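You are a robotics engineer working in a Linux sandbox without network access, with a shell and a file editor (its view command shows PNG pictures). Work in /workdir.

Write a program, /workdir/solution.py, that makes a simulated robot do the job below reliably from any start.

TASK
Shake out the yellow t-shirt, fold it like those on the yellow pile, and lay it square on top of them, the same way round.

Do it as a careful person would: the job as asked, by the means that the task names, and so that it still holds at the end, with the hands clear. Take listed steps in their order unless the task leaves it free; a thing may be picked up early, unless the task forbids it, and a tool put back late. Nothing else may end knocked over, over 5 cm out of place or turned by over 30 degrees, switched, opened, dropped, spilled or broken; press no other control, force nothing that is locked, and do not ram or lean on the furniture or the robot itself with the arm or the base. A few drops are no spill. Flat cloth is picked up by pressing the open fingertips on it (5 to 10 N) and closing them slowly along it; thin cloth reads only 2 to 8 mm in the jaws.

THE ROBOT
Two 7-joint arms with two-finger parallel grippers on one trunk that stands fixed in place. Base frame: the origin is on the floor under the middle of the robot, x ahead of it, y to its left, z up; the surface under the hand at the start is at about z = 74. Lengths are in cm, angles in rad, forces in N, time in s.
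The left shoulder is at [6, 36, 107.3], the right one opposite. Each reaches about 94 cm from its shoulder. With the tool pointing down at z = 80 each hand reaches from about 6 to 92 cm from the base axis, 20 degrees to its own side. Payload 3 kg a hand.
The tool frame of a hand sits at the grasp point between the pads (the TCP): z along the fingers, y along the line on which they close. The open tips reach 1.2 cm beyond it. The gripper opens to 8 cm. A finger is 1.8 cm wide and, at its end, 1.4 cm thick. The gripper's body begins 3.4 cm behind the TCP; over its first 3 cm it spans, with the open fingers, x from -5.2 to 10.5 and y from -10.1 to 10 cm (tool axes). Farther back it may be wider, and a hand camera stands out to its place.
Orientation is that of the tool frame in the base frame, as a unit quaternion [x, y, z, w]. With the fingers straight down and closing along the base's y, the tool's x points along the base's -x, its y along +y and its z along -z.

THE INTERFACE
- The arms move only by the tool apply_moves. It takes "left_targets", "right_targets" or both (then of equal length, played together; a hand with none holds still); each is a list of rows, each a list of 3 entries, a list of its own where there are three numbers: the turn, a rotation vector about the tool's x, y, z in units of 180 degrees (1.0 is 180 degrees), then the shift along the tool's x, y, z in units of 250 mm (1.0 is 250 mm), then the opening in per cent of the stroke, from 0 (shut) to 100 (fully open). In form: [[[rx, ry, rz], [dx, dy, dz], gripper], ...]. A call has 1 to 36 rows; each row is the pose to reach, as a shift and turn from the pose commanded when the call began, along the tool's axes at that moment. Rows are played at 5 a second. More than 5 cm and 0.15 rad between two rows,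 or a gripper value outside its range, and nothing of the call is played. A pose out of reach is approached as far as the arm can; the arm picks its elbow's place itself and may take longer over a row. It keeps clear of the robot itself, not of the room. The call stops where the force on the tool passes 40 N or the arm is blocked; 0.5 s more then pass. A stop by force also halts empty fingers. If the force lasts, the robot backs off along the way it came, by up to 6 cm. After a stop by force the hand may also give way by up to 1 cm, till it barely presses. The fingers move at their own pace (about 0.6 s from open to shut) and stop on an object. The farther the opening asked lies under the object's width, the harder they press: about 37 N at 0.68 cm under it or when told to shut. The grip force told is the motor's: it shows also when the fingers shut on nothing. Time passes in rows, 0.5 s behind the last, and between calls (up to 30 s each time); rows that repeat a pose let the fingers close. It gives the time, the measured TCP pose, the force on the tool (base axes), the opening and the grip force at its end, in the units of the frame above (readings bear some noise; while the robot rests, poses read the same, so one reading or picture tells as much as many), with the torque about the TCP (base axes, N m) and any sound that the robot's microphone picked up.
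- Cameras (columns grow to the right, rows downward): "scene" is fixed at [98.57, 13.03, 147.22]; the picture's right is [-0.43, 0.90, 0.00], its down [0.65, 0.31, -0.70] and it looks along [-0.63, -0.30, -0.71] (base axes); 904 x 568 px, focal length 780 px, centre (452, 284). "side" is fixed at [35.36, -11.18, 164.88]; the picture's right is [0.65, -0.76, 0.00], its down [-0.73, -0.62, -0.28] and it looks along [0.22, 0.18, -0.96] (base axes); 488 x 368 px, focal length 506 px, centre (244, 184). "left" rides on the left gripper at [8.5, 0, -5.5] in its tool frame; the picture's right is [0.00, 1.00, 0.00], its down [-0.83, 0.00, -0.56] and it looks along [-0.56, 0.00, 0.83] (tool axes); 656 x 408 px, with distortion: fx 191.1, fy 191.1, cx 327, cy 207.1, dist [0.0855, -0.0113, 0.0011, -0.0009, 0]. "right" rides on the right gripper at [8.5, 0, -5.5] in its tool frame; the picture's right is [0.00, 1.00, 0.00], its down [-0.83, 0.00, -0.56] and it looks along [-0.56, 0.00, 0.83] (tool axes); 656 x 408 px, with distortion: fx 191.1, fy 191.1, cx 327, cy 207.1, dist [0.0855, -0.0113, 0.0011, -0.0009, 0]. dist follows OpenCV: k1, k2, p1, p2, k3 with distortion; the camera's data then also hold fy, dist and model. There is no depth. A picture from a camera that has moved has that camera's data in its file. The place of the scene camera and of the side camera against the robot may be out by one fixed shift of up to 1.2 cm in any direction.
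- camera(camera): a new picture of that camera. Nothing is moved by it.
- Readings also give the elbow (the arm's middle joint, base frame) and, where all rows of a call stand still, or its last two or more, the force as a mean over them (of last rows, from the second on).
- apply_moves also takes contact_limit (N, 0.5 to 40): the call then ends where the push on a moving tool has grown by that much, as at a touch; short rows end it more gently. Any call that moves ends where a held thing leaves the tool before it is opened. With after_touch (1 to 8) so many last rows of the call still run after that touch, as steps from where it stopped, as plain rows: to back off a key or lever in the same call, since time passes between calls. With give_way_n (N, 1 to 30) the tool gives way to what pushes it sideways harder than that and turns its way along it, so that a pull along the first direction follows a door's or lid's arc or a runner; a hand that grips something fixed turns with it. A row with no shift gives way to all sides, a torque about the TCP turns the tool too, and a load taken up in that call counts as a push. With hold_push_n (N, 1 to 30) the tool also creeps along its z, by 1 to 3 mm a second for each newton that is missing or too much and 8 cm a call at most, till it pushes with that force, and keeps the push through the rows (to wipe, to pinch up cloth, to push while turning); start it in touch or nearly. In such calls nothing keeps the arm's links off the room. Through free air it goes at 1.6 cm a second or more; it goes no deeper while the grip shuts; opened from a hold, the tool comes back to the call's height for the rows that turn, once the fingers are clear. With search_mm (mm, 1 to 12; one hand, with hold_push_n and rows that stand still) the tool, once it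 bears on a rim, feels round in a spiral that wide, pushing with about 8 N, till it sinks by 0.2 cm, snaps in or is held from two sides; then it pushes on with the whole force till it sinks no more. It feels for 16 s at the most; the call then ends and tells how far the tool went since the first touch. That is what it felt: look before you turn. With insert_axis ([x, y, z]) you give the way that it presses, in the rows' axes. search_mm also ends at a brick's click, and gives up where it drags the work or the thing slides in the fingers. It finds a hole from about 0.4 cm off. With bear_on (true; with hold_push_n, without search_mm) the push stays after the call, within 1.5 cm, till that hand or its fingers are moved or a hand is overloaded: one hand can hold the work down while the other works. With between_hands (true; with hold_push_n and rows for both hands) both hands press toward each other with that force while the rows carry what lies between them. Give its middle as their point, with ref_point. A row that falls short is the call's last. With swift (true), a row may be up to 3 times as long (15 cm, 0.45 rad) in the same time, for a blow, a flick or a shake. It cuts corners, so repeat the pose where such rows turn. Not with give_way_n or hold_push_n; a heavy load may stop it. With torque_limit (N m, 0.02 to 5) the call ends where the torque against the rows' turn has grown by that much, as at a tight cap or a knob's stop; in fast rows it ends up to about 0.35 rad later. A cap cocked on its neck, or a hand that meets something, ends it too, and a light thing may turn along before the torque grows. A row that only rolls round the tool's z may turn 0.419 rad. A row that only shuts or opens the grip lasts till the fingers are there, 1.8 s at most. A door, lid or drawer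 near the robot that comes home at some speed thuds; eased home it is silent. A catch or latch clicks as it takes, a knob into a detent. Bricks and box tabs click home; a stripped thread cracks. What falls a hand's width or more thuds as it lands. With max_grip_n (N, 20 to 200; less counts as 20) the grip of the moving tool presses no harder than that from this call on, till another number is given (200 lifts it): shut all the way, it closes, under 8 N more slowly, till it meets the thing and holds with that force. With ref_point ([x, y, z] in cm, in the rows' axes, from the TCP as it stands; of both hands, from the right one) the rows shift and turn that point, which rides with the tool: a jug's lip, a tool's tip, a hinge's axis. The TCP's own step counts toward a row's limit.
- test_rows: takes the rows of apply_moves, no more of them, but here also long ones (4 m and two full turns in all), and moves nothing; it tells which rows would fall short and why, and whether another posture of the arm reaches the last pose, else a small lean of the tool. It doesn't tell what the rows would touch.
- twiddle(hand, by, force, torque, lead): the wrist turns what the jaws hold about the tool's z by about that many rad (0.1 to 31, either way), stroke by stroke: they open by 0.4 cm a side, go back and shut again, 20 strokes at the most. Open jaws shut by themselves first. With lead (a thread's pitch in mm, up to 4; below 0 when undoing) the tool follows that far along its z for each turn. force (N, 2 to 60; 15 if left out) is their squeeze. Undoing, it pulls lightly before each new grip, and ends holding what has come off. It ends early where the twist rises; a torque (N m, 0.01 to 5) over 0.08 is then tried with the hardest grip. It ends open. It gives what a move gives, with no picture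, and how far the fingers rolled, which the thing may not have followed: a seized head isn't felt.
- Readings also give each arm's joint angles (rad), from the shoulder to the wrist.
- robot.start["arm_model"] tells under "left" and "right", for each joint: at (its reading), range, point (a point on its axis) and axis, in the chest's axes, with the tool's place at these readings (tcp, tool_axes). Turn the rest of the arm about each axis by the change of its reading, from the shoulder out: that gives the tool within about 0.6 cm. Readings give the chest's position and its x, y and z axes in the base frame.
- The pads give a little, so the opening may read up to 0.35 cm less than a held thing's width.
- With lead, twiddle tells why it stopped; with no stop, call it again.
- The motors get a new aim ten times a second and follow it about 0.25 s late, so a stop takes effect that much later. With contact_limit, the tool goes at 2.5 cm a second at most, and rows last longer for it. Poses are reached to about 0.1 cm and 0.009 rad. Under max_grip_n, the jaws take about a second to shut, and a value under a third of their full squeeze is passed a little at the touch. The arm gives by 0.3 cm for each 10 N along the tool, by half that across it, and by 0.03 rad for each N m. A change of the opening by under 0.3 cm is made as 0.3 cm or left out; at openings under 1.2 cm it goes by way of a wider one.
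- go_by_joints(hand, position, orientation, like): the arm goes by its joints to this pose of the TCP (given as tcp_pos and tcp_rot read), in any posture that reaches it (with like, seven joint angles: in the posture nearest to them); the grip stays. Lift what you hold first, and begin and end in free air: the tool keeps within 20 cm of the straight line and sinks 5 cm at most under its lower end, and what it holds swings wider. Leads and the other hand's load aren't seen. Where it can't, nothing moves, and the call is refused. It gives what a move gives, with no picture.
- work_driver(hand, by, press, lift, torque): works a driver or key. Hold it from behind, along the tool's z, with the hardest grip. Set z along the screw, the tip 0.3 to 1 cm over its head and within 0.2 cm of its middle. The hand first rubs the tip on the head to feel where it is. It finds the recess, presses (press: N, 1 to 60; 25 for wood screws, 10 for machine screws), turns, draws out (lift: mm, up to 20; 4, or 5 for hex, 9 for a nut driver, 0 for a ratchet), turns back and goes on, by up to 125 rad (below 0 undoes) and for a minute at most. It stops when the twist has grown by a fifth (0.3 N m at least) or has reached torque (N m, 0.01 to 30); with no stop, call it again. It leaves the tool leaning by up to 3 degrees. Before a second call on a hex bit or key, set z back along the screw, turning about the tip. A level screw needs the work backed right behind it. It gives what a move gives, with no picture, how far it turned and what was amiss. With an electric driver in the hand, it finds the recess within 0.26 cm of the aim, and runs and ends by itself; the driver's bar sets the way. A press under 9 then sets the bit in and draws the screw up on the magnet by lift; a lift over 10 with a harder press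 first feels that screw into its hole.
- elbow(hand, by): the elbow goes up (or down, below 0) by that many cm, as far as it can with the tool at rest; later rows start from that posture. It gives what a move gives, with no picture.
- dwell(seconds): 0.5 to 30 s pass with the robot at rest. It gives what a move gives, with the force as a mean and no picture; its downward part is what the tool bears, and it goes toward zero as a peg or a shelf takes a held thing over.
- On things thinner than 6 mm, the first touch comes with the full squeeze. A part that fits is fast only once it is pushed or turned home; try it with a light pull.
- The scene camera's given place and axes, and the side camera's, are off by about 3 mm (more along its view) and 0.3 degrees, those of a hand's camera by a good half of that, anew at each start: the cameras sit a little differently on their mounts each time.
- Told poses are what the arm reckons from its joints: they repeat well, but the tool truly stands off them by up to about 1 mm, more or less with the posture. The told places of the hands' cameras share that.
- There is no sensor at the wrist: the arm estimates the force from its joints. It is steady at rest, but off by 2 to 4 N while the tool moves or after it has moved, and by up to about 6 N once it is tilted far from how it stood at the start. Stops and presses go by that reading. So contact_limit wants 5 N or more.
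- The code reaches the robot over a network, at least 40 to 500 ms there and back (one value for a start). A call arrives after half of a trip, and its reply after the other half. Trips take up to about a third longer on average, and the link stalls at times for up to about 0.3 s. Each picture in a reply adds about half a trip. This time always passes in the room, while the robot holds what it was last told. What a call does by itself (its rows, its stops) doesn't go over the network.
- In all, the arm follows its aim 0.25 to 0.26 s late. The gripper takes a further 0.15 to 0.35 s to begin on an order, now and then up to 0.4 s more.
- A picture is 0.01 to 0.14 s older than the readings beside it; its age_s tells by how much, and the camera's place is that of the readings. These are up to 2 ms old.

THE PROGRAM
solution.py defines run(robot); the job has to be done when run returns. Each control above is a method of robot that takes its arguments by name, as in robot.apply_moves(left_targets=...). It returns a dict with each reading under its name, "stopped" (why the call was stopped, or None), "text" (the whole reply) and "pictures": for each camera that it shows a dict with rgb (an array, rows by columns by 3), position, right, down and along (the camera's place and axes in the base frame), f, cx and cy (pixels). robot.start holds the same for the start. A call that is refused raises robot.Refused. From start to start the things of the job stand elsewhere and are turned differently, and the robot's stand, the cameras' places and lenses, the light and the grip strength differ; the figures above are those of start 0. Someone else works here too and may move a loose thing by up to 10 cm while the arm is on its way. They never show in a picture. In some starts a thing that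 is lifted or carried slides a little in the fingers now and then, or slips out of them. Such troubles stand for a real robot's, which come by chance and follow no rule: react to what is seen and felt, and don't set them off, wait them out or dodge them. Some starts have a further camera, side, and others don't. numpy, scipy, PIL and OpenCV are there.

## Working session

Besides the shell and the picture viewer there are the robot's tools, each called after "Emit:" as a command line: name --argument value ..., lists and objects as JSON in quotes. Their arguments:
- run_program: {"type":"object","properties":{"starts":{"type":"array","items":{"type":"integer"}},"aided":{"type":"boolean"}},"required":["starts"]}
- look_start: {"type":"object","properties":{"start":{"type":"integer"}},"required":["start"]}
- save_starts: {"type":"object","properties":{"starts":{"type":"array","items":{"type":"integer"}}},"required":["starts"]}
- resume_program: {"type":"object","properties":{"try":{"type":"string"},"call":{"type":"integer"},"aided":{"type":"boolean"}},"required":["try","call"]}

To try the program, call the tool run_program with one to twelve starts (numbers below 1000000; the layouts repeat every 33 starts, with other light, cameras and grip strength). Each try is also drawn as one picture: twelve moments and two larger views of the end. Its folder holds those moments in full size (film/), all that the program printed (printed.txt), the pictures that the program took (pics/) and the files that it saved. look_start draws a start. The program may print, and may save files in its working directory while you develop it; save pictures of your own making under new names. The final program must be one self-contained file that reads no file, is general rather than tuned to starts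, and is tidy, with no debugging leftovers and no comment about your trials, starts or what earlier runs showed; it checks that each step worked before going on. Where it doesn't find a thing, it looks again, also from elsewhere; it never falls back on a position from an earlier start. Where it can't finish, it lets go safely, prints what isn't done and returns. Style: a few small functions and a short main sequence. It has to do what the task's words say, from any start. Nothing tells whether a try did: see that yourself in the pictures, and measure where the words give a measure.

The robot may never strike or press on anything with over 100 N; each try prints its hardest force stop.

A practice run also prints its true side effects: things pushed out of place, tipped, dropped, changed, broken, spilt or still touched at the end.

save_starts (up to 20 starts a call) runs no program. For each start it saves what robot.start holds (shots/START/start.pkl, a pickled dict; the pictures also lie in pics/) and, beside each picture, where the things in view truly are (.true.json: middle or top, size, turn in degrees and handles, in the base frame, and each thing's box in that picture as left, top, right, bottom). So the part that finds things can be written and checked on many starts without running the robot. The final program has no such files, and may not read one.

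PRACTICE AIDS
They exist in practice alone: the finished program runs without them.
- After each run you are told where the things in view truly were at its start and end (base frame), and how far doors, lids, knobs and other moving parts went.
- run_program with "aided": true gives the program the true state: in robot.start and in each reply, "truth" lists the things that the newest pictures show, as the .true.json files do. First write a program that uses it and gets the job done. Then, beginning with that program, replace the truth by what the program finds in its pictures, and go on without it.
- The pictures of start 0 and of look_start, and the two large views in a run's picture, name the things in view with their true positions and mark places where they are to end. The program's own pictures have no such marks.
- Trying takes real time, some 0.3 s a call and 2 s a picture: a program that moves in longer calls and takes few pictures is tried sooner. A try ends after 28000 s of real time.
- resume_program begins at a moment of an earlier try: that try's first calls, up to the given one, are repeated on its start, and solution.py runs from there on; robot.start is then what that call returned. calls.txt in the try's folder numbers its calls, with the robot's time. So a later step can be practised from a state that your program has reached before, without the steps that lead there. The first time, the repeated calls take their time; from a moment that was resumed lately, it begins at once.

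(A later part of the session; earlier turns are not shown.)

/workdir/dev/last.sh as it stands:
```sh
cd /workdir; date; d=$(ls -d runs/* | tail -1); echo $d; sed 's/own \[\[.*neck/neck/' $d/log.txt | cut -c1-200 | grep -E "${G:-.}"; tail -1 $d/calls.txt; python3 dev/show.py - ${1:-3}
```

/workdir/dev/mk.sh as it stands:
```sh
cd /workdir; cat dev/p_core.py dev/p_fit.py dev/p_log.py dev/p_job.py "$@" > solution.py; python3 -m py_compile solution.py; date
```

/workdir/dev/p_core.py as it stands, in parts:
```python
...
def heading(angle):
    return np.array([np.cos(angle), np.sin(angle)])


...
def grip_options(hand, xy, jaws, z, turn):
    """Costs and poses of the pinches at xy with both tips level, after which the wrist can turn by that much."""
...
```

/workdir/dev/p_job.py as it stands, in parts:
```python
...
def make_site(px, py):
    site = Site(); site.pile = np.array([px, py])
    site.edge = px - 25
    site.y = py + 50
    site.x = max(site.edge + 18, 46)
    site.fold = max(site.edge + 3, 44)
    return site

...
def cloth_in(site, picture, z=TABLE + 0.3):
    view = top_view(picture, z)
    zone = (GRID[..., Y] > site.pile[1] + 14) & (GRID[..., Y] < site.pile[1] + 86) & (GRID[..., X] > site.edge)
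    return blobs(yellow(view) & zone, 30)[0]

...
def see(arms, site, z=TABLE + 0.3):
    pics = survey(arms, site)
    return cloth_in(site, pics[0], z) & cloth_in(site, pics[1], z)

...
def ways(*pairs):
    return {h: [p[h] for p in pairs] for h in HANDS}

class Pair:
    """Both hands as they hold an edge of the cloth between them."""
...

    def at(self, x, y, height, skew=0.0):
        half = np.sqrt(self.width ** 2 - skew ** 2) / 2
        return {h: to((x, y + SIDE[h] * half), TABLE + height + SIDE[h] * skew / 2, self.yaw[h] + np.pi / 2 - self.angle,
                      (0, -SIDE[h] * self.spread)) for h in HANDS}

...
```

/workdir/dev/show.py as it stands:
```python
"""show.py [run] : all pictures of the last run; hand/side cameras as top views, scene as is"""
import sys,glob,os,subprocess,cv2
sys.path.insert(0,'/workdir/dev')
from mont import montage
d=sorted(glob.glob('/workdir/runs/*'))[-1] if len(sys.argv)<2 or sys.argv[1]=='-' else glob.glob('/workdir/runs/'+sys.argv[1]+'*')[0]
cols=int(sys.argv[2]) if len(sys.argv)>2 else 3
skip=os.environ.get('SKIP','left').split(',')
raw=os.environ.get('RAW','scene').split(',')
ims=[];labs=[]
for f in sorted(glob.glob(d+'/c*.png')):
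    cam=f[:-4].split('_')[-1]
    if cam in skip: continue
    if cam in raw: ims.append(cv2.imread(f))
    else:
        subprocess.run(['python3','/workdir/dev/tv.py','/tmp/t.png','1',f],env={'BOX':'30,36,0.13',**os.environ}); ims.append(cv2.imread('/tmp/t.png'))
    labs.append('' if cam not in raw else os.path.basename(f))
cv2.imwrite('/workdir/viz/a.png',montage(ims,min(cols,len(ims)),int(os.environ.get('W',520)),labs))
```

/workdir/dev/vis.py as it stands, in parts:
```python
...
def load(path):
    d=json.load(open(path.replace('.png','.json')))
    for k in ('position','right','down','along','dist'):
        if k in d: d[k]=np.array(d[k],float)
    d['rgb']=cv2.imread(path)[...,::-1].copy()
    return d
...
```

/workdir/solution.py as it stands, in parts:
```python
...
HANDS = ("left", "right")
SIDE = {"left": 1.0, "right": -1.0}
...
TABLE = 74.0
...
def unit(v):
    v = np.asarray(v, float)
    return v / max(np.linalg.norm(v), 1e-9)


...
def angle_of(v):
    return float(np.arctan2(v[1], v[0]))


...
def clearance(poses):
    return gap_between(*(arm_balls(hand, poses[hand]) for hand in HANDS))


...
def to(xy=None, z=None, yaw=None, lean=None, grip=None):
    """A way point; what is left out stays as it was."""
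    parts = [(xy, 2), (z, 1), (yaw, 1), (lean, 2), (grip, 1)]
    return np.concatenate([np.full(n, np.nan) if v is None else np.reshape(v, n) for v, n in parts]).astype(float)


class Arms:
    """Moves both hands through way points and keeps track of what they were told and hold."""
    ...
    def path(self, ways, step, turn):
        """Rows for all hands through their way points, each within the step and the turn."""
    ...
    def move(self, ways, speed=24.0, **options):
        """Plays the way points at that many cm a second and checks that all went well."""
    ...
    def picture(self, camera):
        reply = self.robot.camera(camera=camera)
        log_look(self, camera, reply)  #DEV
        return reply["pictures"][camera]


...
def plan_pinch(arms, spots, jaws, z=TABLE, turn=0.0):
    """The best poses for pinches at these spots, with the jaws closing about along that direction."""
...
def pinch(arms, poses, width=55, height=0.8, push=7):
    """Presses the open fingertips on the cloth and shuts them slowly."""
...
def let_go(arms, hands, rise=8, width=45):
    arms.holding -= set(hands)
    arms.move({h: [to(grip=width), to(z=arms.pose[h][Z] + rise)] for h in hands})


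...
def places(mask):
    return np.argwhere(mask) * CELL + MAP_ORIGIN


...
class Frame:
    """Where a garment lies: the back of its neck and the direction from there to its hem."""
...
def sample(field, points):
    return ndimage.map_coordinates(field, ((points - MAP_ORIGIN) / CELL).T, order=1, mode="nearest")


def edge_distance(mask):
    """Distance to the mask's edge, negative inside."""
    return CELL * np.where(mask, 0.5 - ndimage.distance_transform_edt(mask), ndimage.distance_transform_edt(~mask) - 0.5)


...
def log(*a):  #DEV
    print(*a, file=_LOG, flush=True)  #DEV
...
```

View /workdir/viz/a.png

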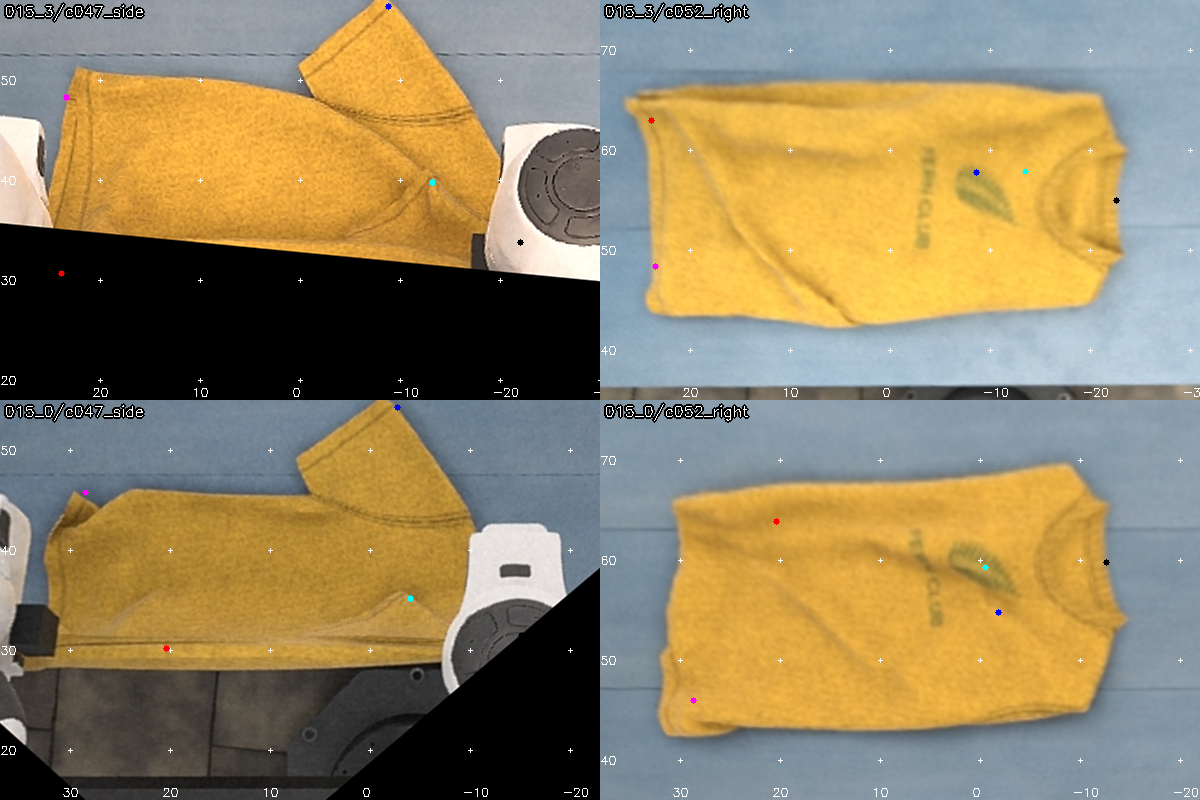

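```bash
cd /workdir; python3 - <<'E'
s=open('dev/p_job.py').read()
s=s.replace('''    def at(self, x, y, height, skew=0.0):''','''    def at(self, x, y, height, skew=0.0, drag=0.0):''').replace("(0, -SIDE[h] * self.spread))","(-drag, -SIDE[h] * self.spread))")
s+='''
def box_of(mask, toward):
    """The frame at the middle of the box's end that lies in that direction, and the box's width and length."""
    corners = cv2.boxPoints(cv2.minAreaRect(places(mask).astype(np.float32)))
    down = min((corners[i] - corners[i - 1] for i in range(4)), key=lambda side: unit(side) @ toward)
    local = Frame((0, 0), angle_of(down)).local(places(mask))
    low, high = local.min(0), local.max(0)
    return Frame(Frame((0, 0), angle_of(down)).at(((low[0] + high[0]) / 2, low[1])), angle_of(down)), *(high - low)

def snap(mask, frame, u, inset):
    line = frame.at([(u, v) for v in np.arange(-3, 10, 0.1)])
    return line[np.argmax(sample(edge_distance(mask), line) < 0)] + inset * frame.down

def fold_in_half(arms, site, mask):
    frame, width, length = box_of(mask, np.array([0, -1.0]))
    spots = {h: snap(mask, frame, -SIDE[h] * 8.5, 2.0) for h in HANDS}
    log("strip", frame.neck, frame.angle, width, length, spots)
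    poses = plan_pinch(arms, spots, frame.down, turn=np.pi / 2)
    log(poses, clearance(poses))
    pinch(arms, poses)
    pair = Pair(arms)
    y = np.clip(0, site.pile[1] + 38, site.pile[1] + 60)
    mid = (spots["left"] + spots["right"]) / 2
    arms.move({h: [to(z=TABLE + 8), to(arms.pose[h][:2] + 18 * frame.down, TABLE + 40), to(z=TABLE + 52)] for h in HANDS})
    arms.picture("scene")
    arms.move(ways(pair.at(site.fold + 22, y, 52)))
    arms.picture("scene")
    x, L, W = site.fold, 44.5, 21.5
    far = x + L - W + 8
    arms.move(ways(*[pair.at(far, y, L + 4)] * 3, pair.at(far, y, L), pair.at(x - 0.62 * W, y, 0.68 * W)))
    arms.picture("side")
    arc = [(-0.28, 0.86), (0.14, 0.9), (0.52, 0.78), (0.8, 0.5)]
    arms.move(ways(*[pair.at(x + s * W, y, z * W, drag=max(0, 0.45 * s)) for s, z in arc], pair.at(x + W - 0.5, y, 3.5, drag=0.45)), speed=15)
    arms.picture("scene")
    let_go(arms, HANDS, width=35)
'''
open('dev/p_job.py','w').write(s)
E
cat > dev/f2.py <<'E'
def run(robot):
    arms = Arms(robot)
    site = make_site(61, -48.3)
    try:
        mask = cloth_in(site, arms.picture("left"), TABLE + 0.8) & cloth_in(site, robot.start["pictures"]["right"], TABLE + 0.8)
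        fold_in_half(arms, site, mask)
        see(arms, site)
        arms.picture("scene")
    except Setback as e:
        log("SETBACK", e); print("SETBACK", e)
E
sh dev/mk.sh dev/f2.py
cat > /tmp/t1.py <<'E'
import sys; sys.path.insert(0,'/workdir/dev')
import os; os.chdir('/tmp')
exec(open('/workdir/solution.py').read())
from vis import load
site=make_site(61,-48.3)
mask=cloth_in(site,load('/workdir/runs/015_start3/c051_left.png'),74.8)&cloth_in(site,load('/workdir/runs/015_start3/c052_right.png'),74.8)
frame,w,l=box_of(mask,np.array([0,-1.]))
spots = {h: snap(mask, frame, -SIDE[h] * 8.5, 2.0) for h in HANDS}
print(frame.neck,frame.angle,w,l,spots)
t=time.time(); poses=plan_pinch(None,spots,frame.down,turn=np.pi/2); print(poses,clearance(poses),time.time()-t)
E
python3 /tmp/t1.py
```

```text
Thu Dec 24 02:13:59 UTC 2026
[ 54.6250012  -23.00000025] 1.5707963705062866 23.750000120206295 47.499999868865785 {'left': array([ 63.12500105, -19.59999987]), 'right': array([ 46.12500101, -18.70000062])}
{'left': array([ 6.31250010e+01, -1.94206741e+01,  7.51865253e+01, -1.57079628e+00,
        6.55670852e-09, -1.50000000e-01,  0.00000000e+00]), 'right': array([ 4.57703768e+01, -1.87000006e+01,  7.51464038e+01,  4.37113901e-08,
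        3.00000000e-01,  1.31134170e-08,  0.00000000e+00])} 2.6244627845770943 0.03283834457397461
```

```bash
cat >> /tmp/t1.py <<'E'
for dy in (0,10):
  o={h:grip_options(h,spots[h]+[0,dy],frame.down,TABLE,np.pi/2) for h in HANDS}
  res=[(round(clearance({'left':a[1],'right':b[1]}),1),round(a[0]+b[0],2),round(np.degrees(a[1][3])),round(a[1][4:6]@heading(a[1][3]),2),round(np.degrees(b[1][3])),round(b[1][4:6]@heading(b[1][3]),2)) for a in o['left'] for b in o['right']]
  res.sort(key=lambda r:r[1]); best=-99
  for r in res:
    if r[0]>best+0.5: best=r[0]; print(dy,[float(v) for v in r])
E
python3 /tmp/t1.py
```

```text
[ 54.6250012  -23.00000025] 1.5707963705062866 23.750000120206295 47.499999868865785 {'left': array([ 63.12500105, -19.59999987]), 'right': array([ 46.12500101, -18.70000062])}
{'left': array([ 6.31250010e+01, -1.94206741e+01,  7.51865253e+01, -1.57079628e+00,
        6.55670852e-09, -1.50000000e-01,  0.00000000e+00]), 'right': array([ 4.57703768e+01, -1.87000006e+01,  7.51464038e+01,  4.37113901e-08,
        3.00000000e-01,  1.31134170e-08,  0.00000000e+00])} 2.6244627845770943 0.031514883041381836
0 [-5.4, 0.38, -180.0, -0.15, 0.0, 0.0]
0 [-2.7, 0.61, -180.0, -0.15, 0.0, 0.15]
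0 [-0.5, 0.83, -180.0, -0.15, 0.0, 0.3]
0 [0.4, 2.26, -200.0, -0.15, 20.0, 0.3]
0 [1.0, 2.98, -220.0, -0.15, 20.0, 0.3]
0 [2.0, 3.72, -65.0, 0.15, 20.0, 0.3]
0 [2.6, 3.9, -90.0, 0.15, 0.0, 0.3]
0 [3.2, 4.12, -90.0, 0.3, 0.0, 0.3]
0 [3.8, 4.84, -90.0, 0.3, 20.0, 0.3]
10 [-4.0, 0.16, -180.0, 0.0, 0.0, 0.0]
10 [-2.0, 0.38, -180.0, 0.0, 0.0, 0.15]
10 [0.4, 0.61, -180.0, 0.0, 0.0, 0.3]
10 [2.4, 0.83, -180.0, 0.15, 0.0, 0.3]
10 [3.3, 1.55, -180.0, 0.15, 20.0, 0.3]
10 [4.8, 1.74, -160.0, 0.3, 0.0, 0.3]
10 [6.0, 2.45, -160.0, 0.3, 20.0, 0.3]
10 [6.6, 3.85, -140.0, 0.3, 40.0, 0.3]
```

Emit:
resume_program --try "015_start3" --call 52 --aided true

```text
start 3: the program ran to its end; ended at 126 s after 1 calls; force stops 0; side effects: none; picture: runs/016_start3/film.png
truly, at the start (base frame, cm): yellow t-shirt middle [66.5, -9.5, 77.0], its own corners (two of the hem, then the upper outer ends) [[59.3, -6.0, 74.2], [64.9, -12.1, 74.5], [63.7, -17.6, 74.1], [62.8, 0.3, 74.1]], the middle of its top edge [75.8, -13.8, 74.9], 18% lying open; potted nerve plant middle [44.0, 41.5, 77.3], turned -90.0 degrees; folded yellow t-shirt middle [61.0, -48.3, 77.1], turned -89.0 degrees; folded yellow t-shirt middle [61.9, -47.8, 75.0], turned -91.0 degrees; glasshouse roof middle [54.0, 49.0, 77.3], turned -90.0 degrees; potted moss middle [44.0, 49.0, 76.5], turned -90.0 degrees; eaves frame middle [68.0, 49.0, 74.5], turned -90.0 degrees
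truly, at the end (base frame, cm): yellow t-shirt middle [55.1, -0.6, 74.9], its own corners (two of the hem, then the upper outer ends) [[63.0, 23.9, 75.0], [48.4, 23.5, 74.2], [57.8, -8.6, 74.1], [57.9, -13.5, 74.3]], the middle of its top edge [55.0, -22.6, 74.2], 59% lying open
SETBACK the arms would come too close (-0.9)
```

```bash
cd /workdir; W=600 BOX=22,32,0.08 sh dev/last.sh 3
```

```text
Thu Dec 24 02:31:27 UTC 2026
runs/016_start3
[1] look left neck [55.0, -22.6, 74.2] open 0.59 top 77.3{}
strip [ 54.62500125 -23.00000025] 1.5707963705062866 23.75000021855692 47.499999868865785 {'left': array([ 63.1250011 , -19.59999987]), 'right': array([ 46.12500105, -18.60000062])}
{'left': array([ 6.31250011e+01, -1.94206741e+01,  7.51865253e+01, -1.57079628e+00,
        6.55670852e-09, -1.50000000e-01,  0.00000000e+00]), 'right': array([ 4.57703768e+01, -1.86000006e+01,  7.51464038e+01,  4.37113901e-08,
        3.00000000e-01,  1.31134170e-08,  0.00000000e+00])} 2.550799801105672
SETBACK the arms would come too close (-0.9)
53 125.5 s cameraTraceback (most recent call last):
  File "/workdir/dev/show.py", line 17, in <module>
    cv2.imwrite('/workdir/viz/a.png',montage(ims,min(cols,len(ims)),int(os.environ.get('W',520)),labs))
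                                     ~~~~~~~^^^^^^^^^^^^^^^^^^^^^^^^^^^^^^^^^^^^^^^^^^^^^^^^^^^^^^^^^^
  File "/workdir/dev/mont.py", line 12, in montage
    H=max(i.shape[0] for i in out)
ValueError: max() iterable argument is empty
```

View /workdir/viz/a.png

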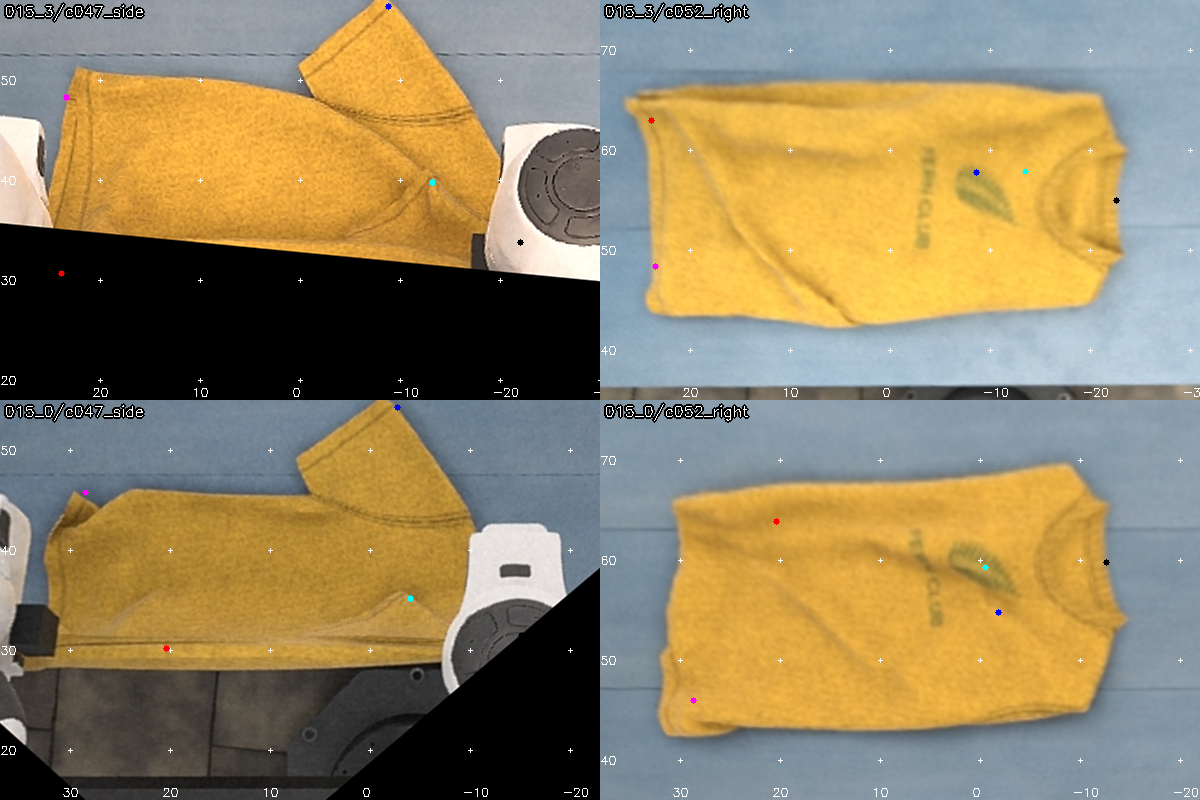

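```bash
cd /workdir; ls; ls dev runs; wc -l dev/p_*.py dev/f*.py; cat dev/p_core.py
```

```text
__pycache__
dev
pics
runs
shots
solution.py
start0
viz
dev:
e1.py
e2.py
e3.py
e4.py
e5.py
e6.py
e7.py
e8.py
e9.py
e_base.py
e_fold.py
e_pair.py
f1.py
f2.py
fake.py
last.sh
lib0.py
lib1.py
mk.sh
mont.py
p_core.py
p_core_old.py
p_fit.py
p_job.py
p_log.py
show.py
tops.py
tv.py
vis.py

runs:
003_start0
004_start0
005_start0
005_start11
005_start28
005_start6
006_start0
006_start1
006_start10
006_start17
006_start19
006_start2
006_start24
006_start25
006_start3
006_start31
006_start4
006_start7
007_start0
008_start0
009_start0
010_start0
011_start0
012_start0
013_start0
014_start0
015_start0
015_start17
015_start3
015_start7
016_start3
  305 dev/p_core.py
  292 dev/p_core_old.py
   79 dev/p_fit.py
  140 dev/p_job.py
   18 dev/p_log.py
   20 dev/f1.py
   10 dev/f2.py
   31 dev/fake.py
  895 total
import itertools

import cv2
import numpy as np
from scipy import ndimage, optimize
from scipy.spatial.transform import Rotation as Rot

# Lengths are in cm and angles in rad, in the base frame.
HANDS = ("left", "right")
SIDE = {"left": 1.0, "right": -1.0}
OTHER = {"left": "right", "right": "left"}
SHOULDER = {hand: np.array([6.0, 36.0 * SIDE[hand], 107.3]) for hand in HANDS}
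UPPER_ARM, FOREARM, WRIST_OFFSET, TOOL_LENGTH = 32.7, 39.3, 8.8, 20.7
WRIST_RANGE = (25.0, 70.0)          # usable distances of the wrist from the shoulder
TIP = 1.2                           # the fingertips end this far beyond the TCP
TABLE = 74.0
FINGERS_DOWN = Rot.from_quat([0, 1, 0, 0])
X, Y, Z, YAW, LEAN, GRIP = 0, 1, 2, 3, slice(4, 6), 6    # a hand's pose is one such vector


class Setback(Exception):
    """A step did not work; the shirt has to be looked at anew."""


def unit(v):
    v = np.asarray(v, float)
    return v / max(np.linalg.norm(v), 1e-9)


def heading(angle):
    return np.array([np.cos(angle), np.sin(angle)])


def angle_of(v):
    return float(np.arctan2(v[1], v[0]))


def across(v):
    return np.array([-v[1], v[0]])


def wrap(angle):
    return (angle + np.pi) % (2 * np.pi) - np.pi


# ---------------------------------------------------------------- the arms

def rotation(pose):
    """Fingers down, turned by the yaw, then swung toward the horizontal lean vector."""
    lean_x, lean_y = pose[LEAN]
    return Rot.from_rotvec([lean_y, -lean_x, 0]) * Rot.from_euler("z", pose[YAW]) * FINGERS_DOWN


def finger_axis(lean):
    tilt = np.hypot(*lean)
    return np.array([*(np.sinc(tilt / np.pi) * np.asarray(lean)), -np.cos(tilt)])


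def wrist_place(hand, pose):
    axis = finger_axis(pose[LEAN])
    flange = pose[:3] - TOOL_LENGTH * axis
    back = SHOULDER[hand] - flange
    return flange + WRIST_OFFSET * unit(back - (back @ axis) * axis)


def overreach(hand, pose):
    """How far the wrist would be beyond (+) or short of (-) its range."""
    distance = np.linalg.norm(wrist_place(hand, pose) - SHOULDER[hand])
    return distance - np.clip(distance, *WRIST_RANGE)


def within_reach(hand, pose):
    """The pose, leant along the arm's direction by as much as it takes to reach it."""
    pose = pose.copy()
    way = np.sign(overreach(hand, pose))
    step = 0.02 * way * unit(pose[:2] - SHOULDER[hand][:2])
    for _ in range(70):
        if way * overreach(hand, pose) <= 0:
            break
        pose[LEAN] += step
    return pose


def arm_balls(hand, pose):
    """Centres and radii of balls that cover the arm, with its elbow up."""
    shoulder, wrist = SHOULDER[hand], wrist_place(hand, pose)
    span = min(np.linalg.norm(wrist - shoulder), UPPER_ARM + FOREARM - 0.1)
    out = unit(wrist - shoulder)
    along = (span ** 2 + UPPER_ARM ** 2 - FOREARM ** 2) / (2 * span)
    elbow = shoulder + along * out + np.sqrt(max(UPPER_ARM ** 2 - along ** 2, 0)) * unit([0, 0, 1] - out[2] * out)
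    tool = [(0, 0, -1, 2), (0, -7, -7, 4), (0, 7, -7, 4), (0, 0, -7, 4.5), (8.5, 0, -5.5, 3),
            (0, 0, -13, 6.5), (0, 0, -20, 6), (0, 0, -25, 5)]
    tool = np.array(tool, float)
    centres = np.vstack([pose[:3] + rotation(pose).apply(tool[:, :3]), np.linspace(wrist, elbow, 6)])
    return centres, np.r_[tool[:, 3], np.full(6, 9.0)]


def gap_between(left, right):
    return (np.linalg.norm(left[0][:, None] - right[0][None], axis=2) - left[1][:, None] - right[1][None]).min()


def clearance(poses):
    return gap_between(*(arm_balls(hand, poses[hand]) for hand in HANDS))


def yaw_room(hand, xy, yaw):
    """How far the last joint is from its stops."""
    turned = SIDE[hand] * (yaw - angle_of(xy - SHOULDER[hand][:2]))
    return min(turned + 3.6, 2.05 - turned)


def to(xy=None, z=None, yaw=None, lean=None, grip=None):
    """A way point; what is left out stays as it was."""
    parts = [(xy, 2), (z, 1), (yaw, 1), (lean, 2), (grip, 1)]
    return np.concatenate([np.full(n, np.nan) if v is None else np.reshape(v, n) for v, n in parts]).astype(float)


class Arms:
    """Moves both hands through way points and keeps track of what they were told and hold."""

    def __init__(self, robot):
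        self.robot, self.reply = robot, robot.start
        self.pose = {hand: np.r_[np.zeros(6), 100 * self.opening(hand) / 8].clip(0, 100) for hand in HANDS}
        self.holding = set()
        for hand in HANDS:  #DEV
            if self.reply[hand + "_finger_force"] > 10: self.holding.add(hand); self.pose[hand][GRIP] = 0  #DEV
        for hand in HANDS:
            self.pose[hand][YAW] = -0.8 * SIDE[hand] + angle_of(self.place(hand) - SHOULDER[hand])
            self.read_pose(hand)

    def place(self, hand):
        return np.array(self.reply[hand + "_tcp_pos"], float)

    def opening(self, hand):
        return self.reply[hand + "_opening"]

    def read_pose(self, hand):
        pose, turn = self.pose[hand], Rot.from_quat(self.reply[hand + "_tcp_rot"])
        axis = turn.apply([0, 0, 1.0])
        pose[:3], pose[LEAN] = self.place(hand), unit(axis[:2]) * np.arccos(np.clip(-axis[2], -1, 1))
        pose[YAW] -= (rotation(pose).inv() * turn).as_rotvec()[2]

    def path(self, ways, step, turn):
        """Rows for all hands through their way points, each within the step and the turn."""
        rows, now = [], {hand: self.pose[hand] for hand in ways}
        last = dict(now)
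        for i in range(max(map(len, ways.values()))):
            goal = {hand: np.where(np.isnan(way[i]), now[hand], way[i]) if i < len(way) else now[hand]
                    for hand, way in ways.items()}
            size = lambda a, b: max(max(np.linalg.norm((a[h] - b[h])[:3]) / step,
                                        (rotation(a[h]).inv() * rotation(b[h])).magnitude() / turn) for h in ways)
            count = int(np.ceil(max(size(now, goal), *[abs((goal[h] - now[h])[YAW]) / turn for h in ways], 1) - 1e-6))
            for k in range(1, count + 1):
                row = {h: within_reach(h, now[h] + (goal[h] - now[h]) * k / count) for h in ways}
                parts = int(np.ceil(max(size(last, row) / 1.02, 1)))
                rows += [{h: last[h] + (row[h] - last[h]) * j / parts for h in ways} for j in range(1, parts + 1)]
                last = row
            now = goal
        return rows

    def play(self, rows, **options):
        targets = {}
        for hand in rows[0]:
            back = rotation(self.pose[hand]).inv()
            targets[hand + "_targets"] = [[((back * rotation(row[hand])).as_rotvec() / np.pi).tolist(),
                                           (back.apply((row[hand] - self.pose[hand])[:3]) / 25).tolist(),
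                                           float(np.clip(row[hand][GRIP], 0, 100))] for row in rows]
        self.reply = self.robot.apply_moves(**targets, **options)
        for hand in rows[0]:
            self.pose[hand] = rows[-1][hand].copy()
            if self.reply["stopped"] or "hold_push_n" in options or self.miss(hand, rows[-1]) > 1.5:
                self.read_pose(hand)
        log_move(self, rows, options)  #DEV
        return self.reply["stopped"]

    def miss(self, hand, row):
        return np.linalg.norm(self.place(hand) - row[hand][:3])

    def move(self, ways, speed=24.0, **options):
        """Plays the way points at that many cm a second and checks that all went well."""
        if speed > 24:
            options["swift"] = True
        rows = self.path(ways, speed / 5, 0.42 if speed > 24 else 0.14)
        gap = min(clearance({**self.pose, **row}) for row in rows)
        if gap < min(1.0, clearance(self.pose) - 0.5):
            raise Setback(f"the arms would come too close ({gap:.1f})")
        for first in range(0, len(rows), 36):
            stopped = self.play(rows[first:first + 36], **options)
            if stopped:
                raise Setback(stopped)
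        for hand in ways:
            if self.miss(hand, rows[-1]) > 3:
                raise Setback(f"the {hand} hand fell short")
        for hand in self.holding:
            if self.opening(hand) < 0.05:
                raise Setback(f"the {hand} hand holds nothing")

    def picture(self, camera):
        reply = self.robot.camera(camera=camera)
        log_look(self, camera, reply)  #DEV
        return reply["pictures"][camera]


def grip_options(hand, xy, jaws, z, turn):
    """Costs and poses of the pinches at xy with both tips level, after which the wrist can turn by that much."""
    options = []
    for off in np.radians([0, 20, -20, 40, -40, 65, -65, 90]):
        for yaw in wrap(angle_of(jaws) - np.pi / 2 + off) + np.pi * np.arange(-2, 3):
            if min(yaw_room(hand, xy, yaw), yaw_room(hand, xy, yaw + turn) - 0.3) < 0.15:
                continue
            for tilt in (0, -0.15, 0.15, -0.3, 0.3, -0.45, -0.6):
                lean = tilt * heading(yaw)
                pose = np.r_[np.r_[xy, z] - TIP * finger_axis(lean), yaw, lean, 0]
                if overreach(hand, pose) == 0:
                    options.append((2 * abs(off) + 1.5 * abs(tilt) + 0.05 * abs(yaw), pose))
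    return sorted(options, key=lambda option: option[0])


def plan_pinch(arms, spots, jaws, z=TABLE, turn=0.0):
    """The best poses for pinches at these spots, with the jaws closing about along that direction."""
    options = [grip_options(h, spots[h], jaws, z, turn) if h in spots else [(0, arms.pose[h])] for h in HANDS]
    lefts, rights = ([(cost, pose, arm_balls(h, pose)) for cost, pose in some] for h, some in zip(HANDS, options))
    best, poses = np.inf, None
    for left, right in itertools.product(lefts, rights):
        if left[0] + right[0] < best:
            gap = gap_between(left[2], right[2])
            cost = left[0] + right[0] + 0.4 * max(6 - gap, 0)
            if gap > 2 and cost < best:
                best, poses = cost, {"left": left[1], "right": right[1]}
    if poses is None:
        raise Setback("the cloth is out of reach")
    return {h: poses[h] for h in spots}


def pinch(arms, poses, width=55, height=0.8, push=7):
    """Presses the open fingertips on the cloth and shuts them slowly."""
    above = {h: pose + [0, 0, 9, 0, 0, 0, width] for h, pose in poses.items()}
    arms.move({h: [pose] for h, pose in above.items()}, speed=50 if not arms.holding & set(poses) else 24)
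    arms.move({h: [to(z=poses[h][Z] + height + 1.5), to(z=poses[h][Z] + height)] for h in poses})
    grips = [width] * 6 + list(np.linspace(width, 0, 6)[1:])
    stopped = arms.play([{h: np.r_[arms.pose[h][:GRIP], g] for h in poses} for g in grips], hold_push_n=push)
    if stopped:
        arms.play([{h: np.r_[arms.pose[h][:GRIP], 0] for h in poses}])
    arms.holding |= set(poses)


def let_go(arms, hands, rise=8, width=45):
    arms.holding -= set(hands)
    arms.move({h: [to(grip=width), to(z=arms.pose[h][Z] + rise)] for h in hands})


# ---------------------------------------------------------------- seeing

CELL = 0.25                         # the table is mapped in cells of this size
MAP_ORIGIN, MAP_SHAPE = np.array([10.0, -80.0]), (460, 720)


def to_cell(xy):
    return np.round((np.asarray(xy) - MAP_ORIGIN) / CELL).astype(int)


def places(mask):
    return np.argwhere(mask) * CELL + MAP_ORIGIN


GRID = places(np.ones(MAP_SHAPE, bool)).reshape(*MAP_SHAPE, 2)


def project(picture, points):
    """Pixel columns and rows of points; far outside the picture for those out of view."""
    rays = points - picture["position"]
    depth = np.maximum(rays @ picture["along"], 1e-3)
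    x, y = rays @ picture["right"] / depth, rays @ picture["down"] / depth
    r2 = x * x + y * y
    k1, k2, p1, p2, k3 = picture.get("dist", np.zeros(5))
    gain = 1 + k1 * r2 + k2 * r2 ** 2 + k3 * r2 ** 3
    x, y = x * gain + 2 * p1 * x * y + p2 * (r2 + 2 * x * x), y * gain + p1 * (r2 + 2 * y * y) + 2 * p2 * x * y
    u, v = picture["f"] * x + picture["cx"], picture.get("fy", picture["f"]) * y + picture["cy"]
    return np.where(r2 < 4, u, -99).astype(np.float32), np.where(r2 < 4, v, -99).astype(np.float32)


def top_view(picture, z=TABLE + 0.3):
    """The picture as a map of the level plane at that height; black where nothing is seen."""
    u, v = project(picture, np.dstack([GRID, np.full(MAP_SHAPE, z)]))
    return cv2.remap(picture["rgb"], u, v, cv2.INTER_LINEAR).astype(np.float32)


def yellow(view):
    red, green, blue = np.moveaxis(view, -1, 0)
    return (red - blue > 0.3 * (red + blue) + 4) & (green > 0.55 * red) & (green < 0.95 * red)


def blobs(mask, least):
    """The connected parts of the mask with at least that area, holes filled, the largest first."""
    labels, count = ndimage.label(ndimage.binary_opening(mask, iterations=1))
    areas = np.bincount(labels.ravel())[1:] * CELL ** 2
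    return [ndimage.binary_fill_holes(labels == i + 1) for i in np.argsort(-areas) if areas[i] >= least]


def tip_toward(points, direction, inset=2.0):
    """A spot just inside the cloth's farthest tip in that direction, and the way the tip points."""
    end = points[np.argmax(points @ direction)]
    near = points[np.linalg.norm(points - end, axis=1) < 4.5]
    axis = unit(end - near.mean(0))
    return end - inset * axis, axis
```

```bash
cd /workdir; cat dev/p_fit.py dev/p_log.py
```

```text
# ---------------------------------------------------------------- the shirt's cut

# Half the outline of the flat shirt, as (sideways, down) from the back of the neck.
CUT = np.array([(0, 0), (5.7, -1), (15.2, 3.2), (27.3, 10.3), (21.7, 19.7), (17.7, 18.5), (17.6, 46.5), (0, 46.5)])
PARTS = ("collar", "shoulder", "sleeve", "cuff", "armpit", "side", "hem")


def outline():
    """Points along the whole outline, their outward normals, and the part and side of each."""
    points, normals, names = [], [], []
    for side in (1, -1):
        for part, a, b in zip(PARTS, CUT, CUT[1:]):
            count = int(np.linalg.norm(b - a) * 1.5)
            points += list((a + (b - a) * (np.arange(count)[:, None] + 0.5) / count) * [side, 1])
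            normals += [-across(unit(b - a)) * [side, 1]] * count
            names += [(part, side)] * count
    return np.array(points), np.array(normals), names


OUTLINE, NORMALS, NAMES = outline()


class Frame:
    """Where a garment lies: the back of its neck and the direction from there to its hem."""

    def __init__(self, neck, angle):
        self.neck, self.angle = np.array(neck, float), float(angle)
        self.down = heading(angle)
        self.sideways = across(self.down)

    def at(self, points):
        return self.neck + np.asarray(points, float) @ [self.sideways, self.down]

    def local(self, points):
        return (points - self.neck) @ np.transpose([self.sideways, self.down])


def sample(field, points):
    return ndimage.map_coordinates(field, ((points - MAP_ORIGIN) / CELL).T, order=1, mode="nearest")


def edge_distance(mask):
    """Distance to the mask's edge, negative inside."""
    return CELL * np.where(mask, 0.5 - ndimage.distance_transform_edt(mask), ndimage.distance_transform_edt(~mask) - 0.5)


def fit_shirt(mask):
    """The frame in which most of the flat outline lies on the mask's edge, and the share of each part that does."""
    coarse, reach = cv2.GaussianBlur(mask[::2, ::2].astype(np.float32), (0, 0), 0.8), 64
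    inner = OUTLINE - [0, 22]
    best = (-np.inf, None)
    for angle in np.radians(np.arange(0, 360, 4)):
        frame, kernel = Frame((0, 0), angle), np.zeros((2 * reach + 1,) * 2, np.float32)
        for sign in (1, -1):
            np.add.at(kernel, tuple(np.round(frame.at(inner + 0.9 * sign * NORMALS) / (2 * CELL)).astype(int).T + reach), -sign)
        score = cv2.filter2D(coarse, -1, kernel, borderType=cv2.BORDER_CONSTANT)
        cell = np.unravel_index(score.argmax(), score.shape)
        if score[cell] > best[0]:
            best = score[cell], np.r_[MAP_ORIGIN + 2 * CELL * np.array(cell) - 22 * frame.down, angle]
    distance = edge_distance(mask)
    frame = settle(distance, Frame(best[1][:2], best[1][2]), OUTLINE)
    on_edge = (sample(distance, frame.at(OUTLINE - 1.3 * NORMALS)) < 0) & (sample(distance, frame.at(OUTLINE + 1.3 * NORMALS)) > 0)
    return frame, {name: np.mean([hit for hit, n in zip(on_edge, NAMES) if n == name]) for name in set(NAMES)}


def settle(distance, frame, points):
    """The nearby frame that puts these points of the outline on the cloth's edge."""
    middle = points.mean(0)
    placed = lambda p: Frame(p[:2] - Frame((0, 0), p[2]).at(middle), p[2])
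    return placed(optimize.least_squares(lambda p: sample(distance, placed(p).at(points)), np.r_[frame.at(middle), frame.angle],
                                         loss="arctan", f_scale=0.8, x_scale=[1, 1, 0.05]).x)


def spot_on(mask, frame, point):
    """Where that point of the cut lies, going by the edges around it."""
    near = OUTLINE[np.linalg.norm(OUTLINE - point, axis=1) < 17]
    return settle(edge_distance(mask), frame, near).at(point)
import time, pickle  #DEV
_T0 = time.time(); _LOG = open("log.txt", "w"); _N = [0]; _TRUTH = [None]; _ROBOT = [None]  #DEV
def log(*a):  #DEV
    print(*a, file=_LOG, flush=True)  #DEV
def _r(v): return np.round(np.asarray(v, float), 1).tolist()  #DEV
def log_move(arms, rows, options):  #DEV
    _N[0] += 1; r = arms.reply  #DEV
    log(f"[{_N[0]}] t={r['t']:.1f} w={time.time()-_T0:.0f} n={len(rows)}", *options, *[f"{h[0]}:{_r(r[h+'_tcp_pos'])} y{arms.pose[h][3]:.2f} L{np.hypot(*arms.pose[h][4:6]):.2f} F{_r(r[h+'_contact_force'])} o{r[h+'_opening']} q{_r(r[h+'_joint angles'])[0:7:2]}" + (f" MISS {arms.miss(h, rows[-1]):.1f}" if arms.miss(h, rows[-1]) > 1.5 else "") for h in rows[0]], "STOP " + r["stopped"][:90] if r["stopped"] else "")  #DEV
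    if not r["stopped"] and "hold_push_n" not in options and any(arms.miss(h, rows[-1]) > 1.5 for h in rows[0]): log(r["text"][-500:])  #DEV
def log_look(arms, camera, reply):  #DEV
    _N[0] += 1; s = ""  #DEV
    for t in reply.get("truth") or []:  #DEV
        if t["name"] == "yellow t-shirt":  #DEV
            _TRUTH[0] = t; s = f"own {t['own_corners']} neck {t['neck']} open {t['lies_open']} top {t['top_z']}" + str({k: v for k, v in t.items() if k not in ('own_corners', 'neck', 'lies_open', 'top_z', 'name', 'centre', 'corners', 'box')})  #DEV
    p = reply["pictures"][camera]  #DEV
    cv2.imwrite(f"c{_N[0]:03d}_{camera}.png", p["rgb"][..., ::-1])  #DEV
    import json; json.dump({**{k: np.asarray(v).tolist() for k, v in p.items() if k != "rgb"}, "truth": _TRUTH[0] if s else None}, open(f"c{_N[0]:03d}_{camera}.json", "w"))  #DEV
    log(f"[{_N[0]}] look {camera}", s)  #DEV
```

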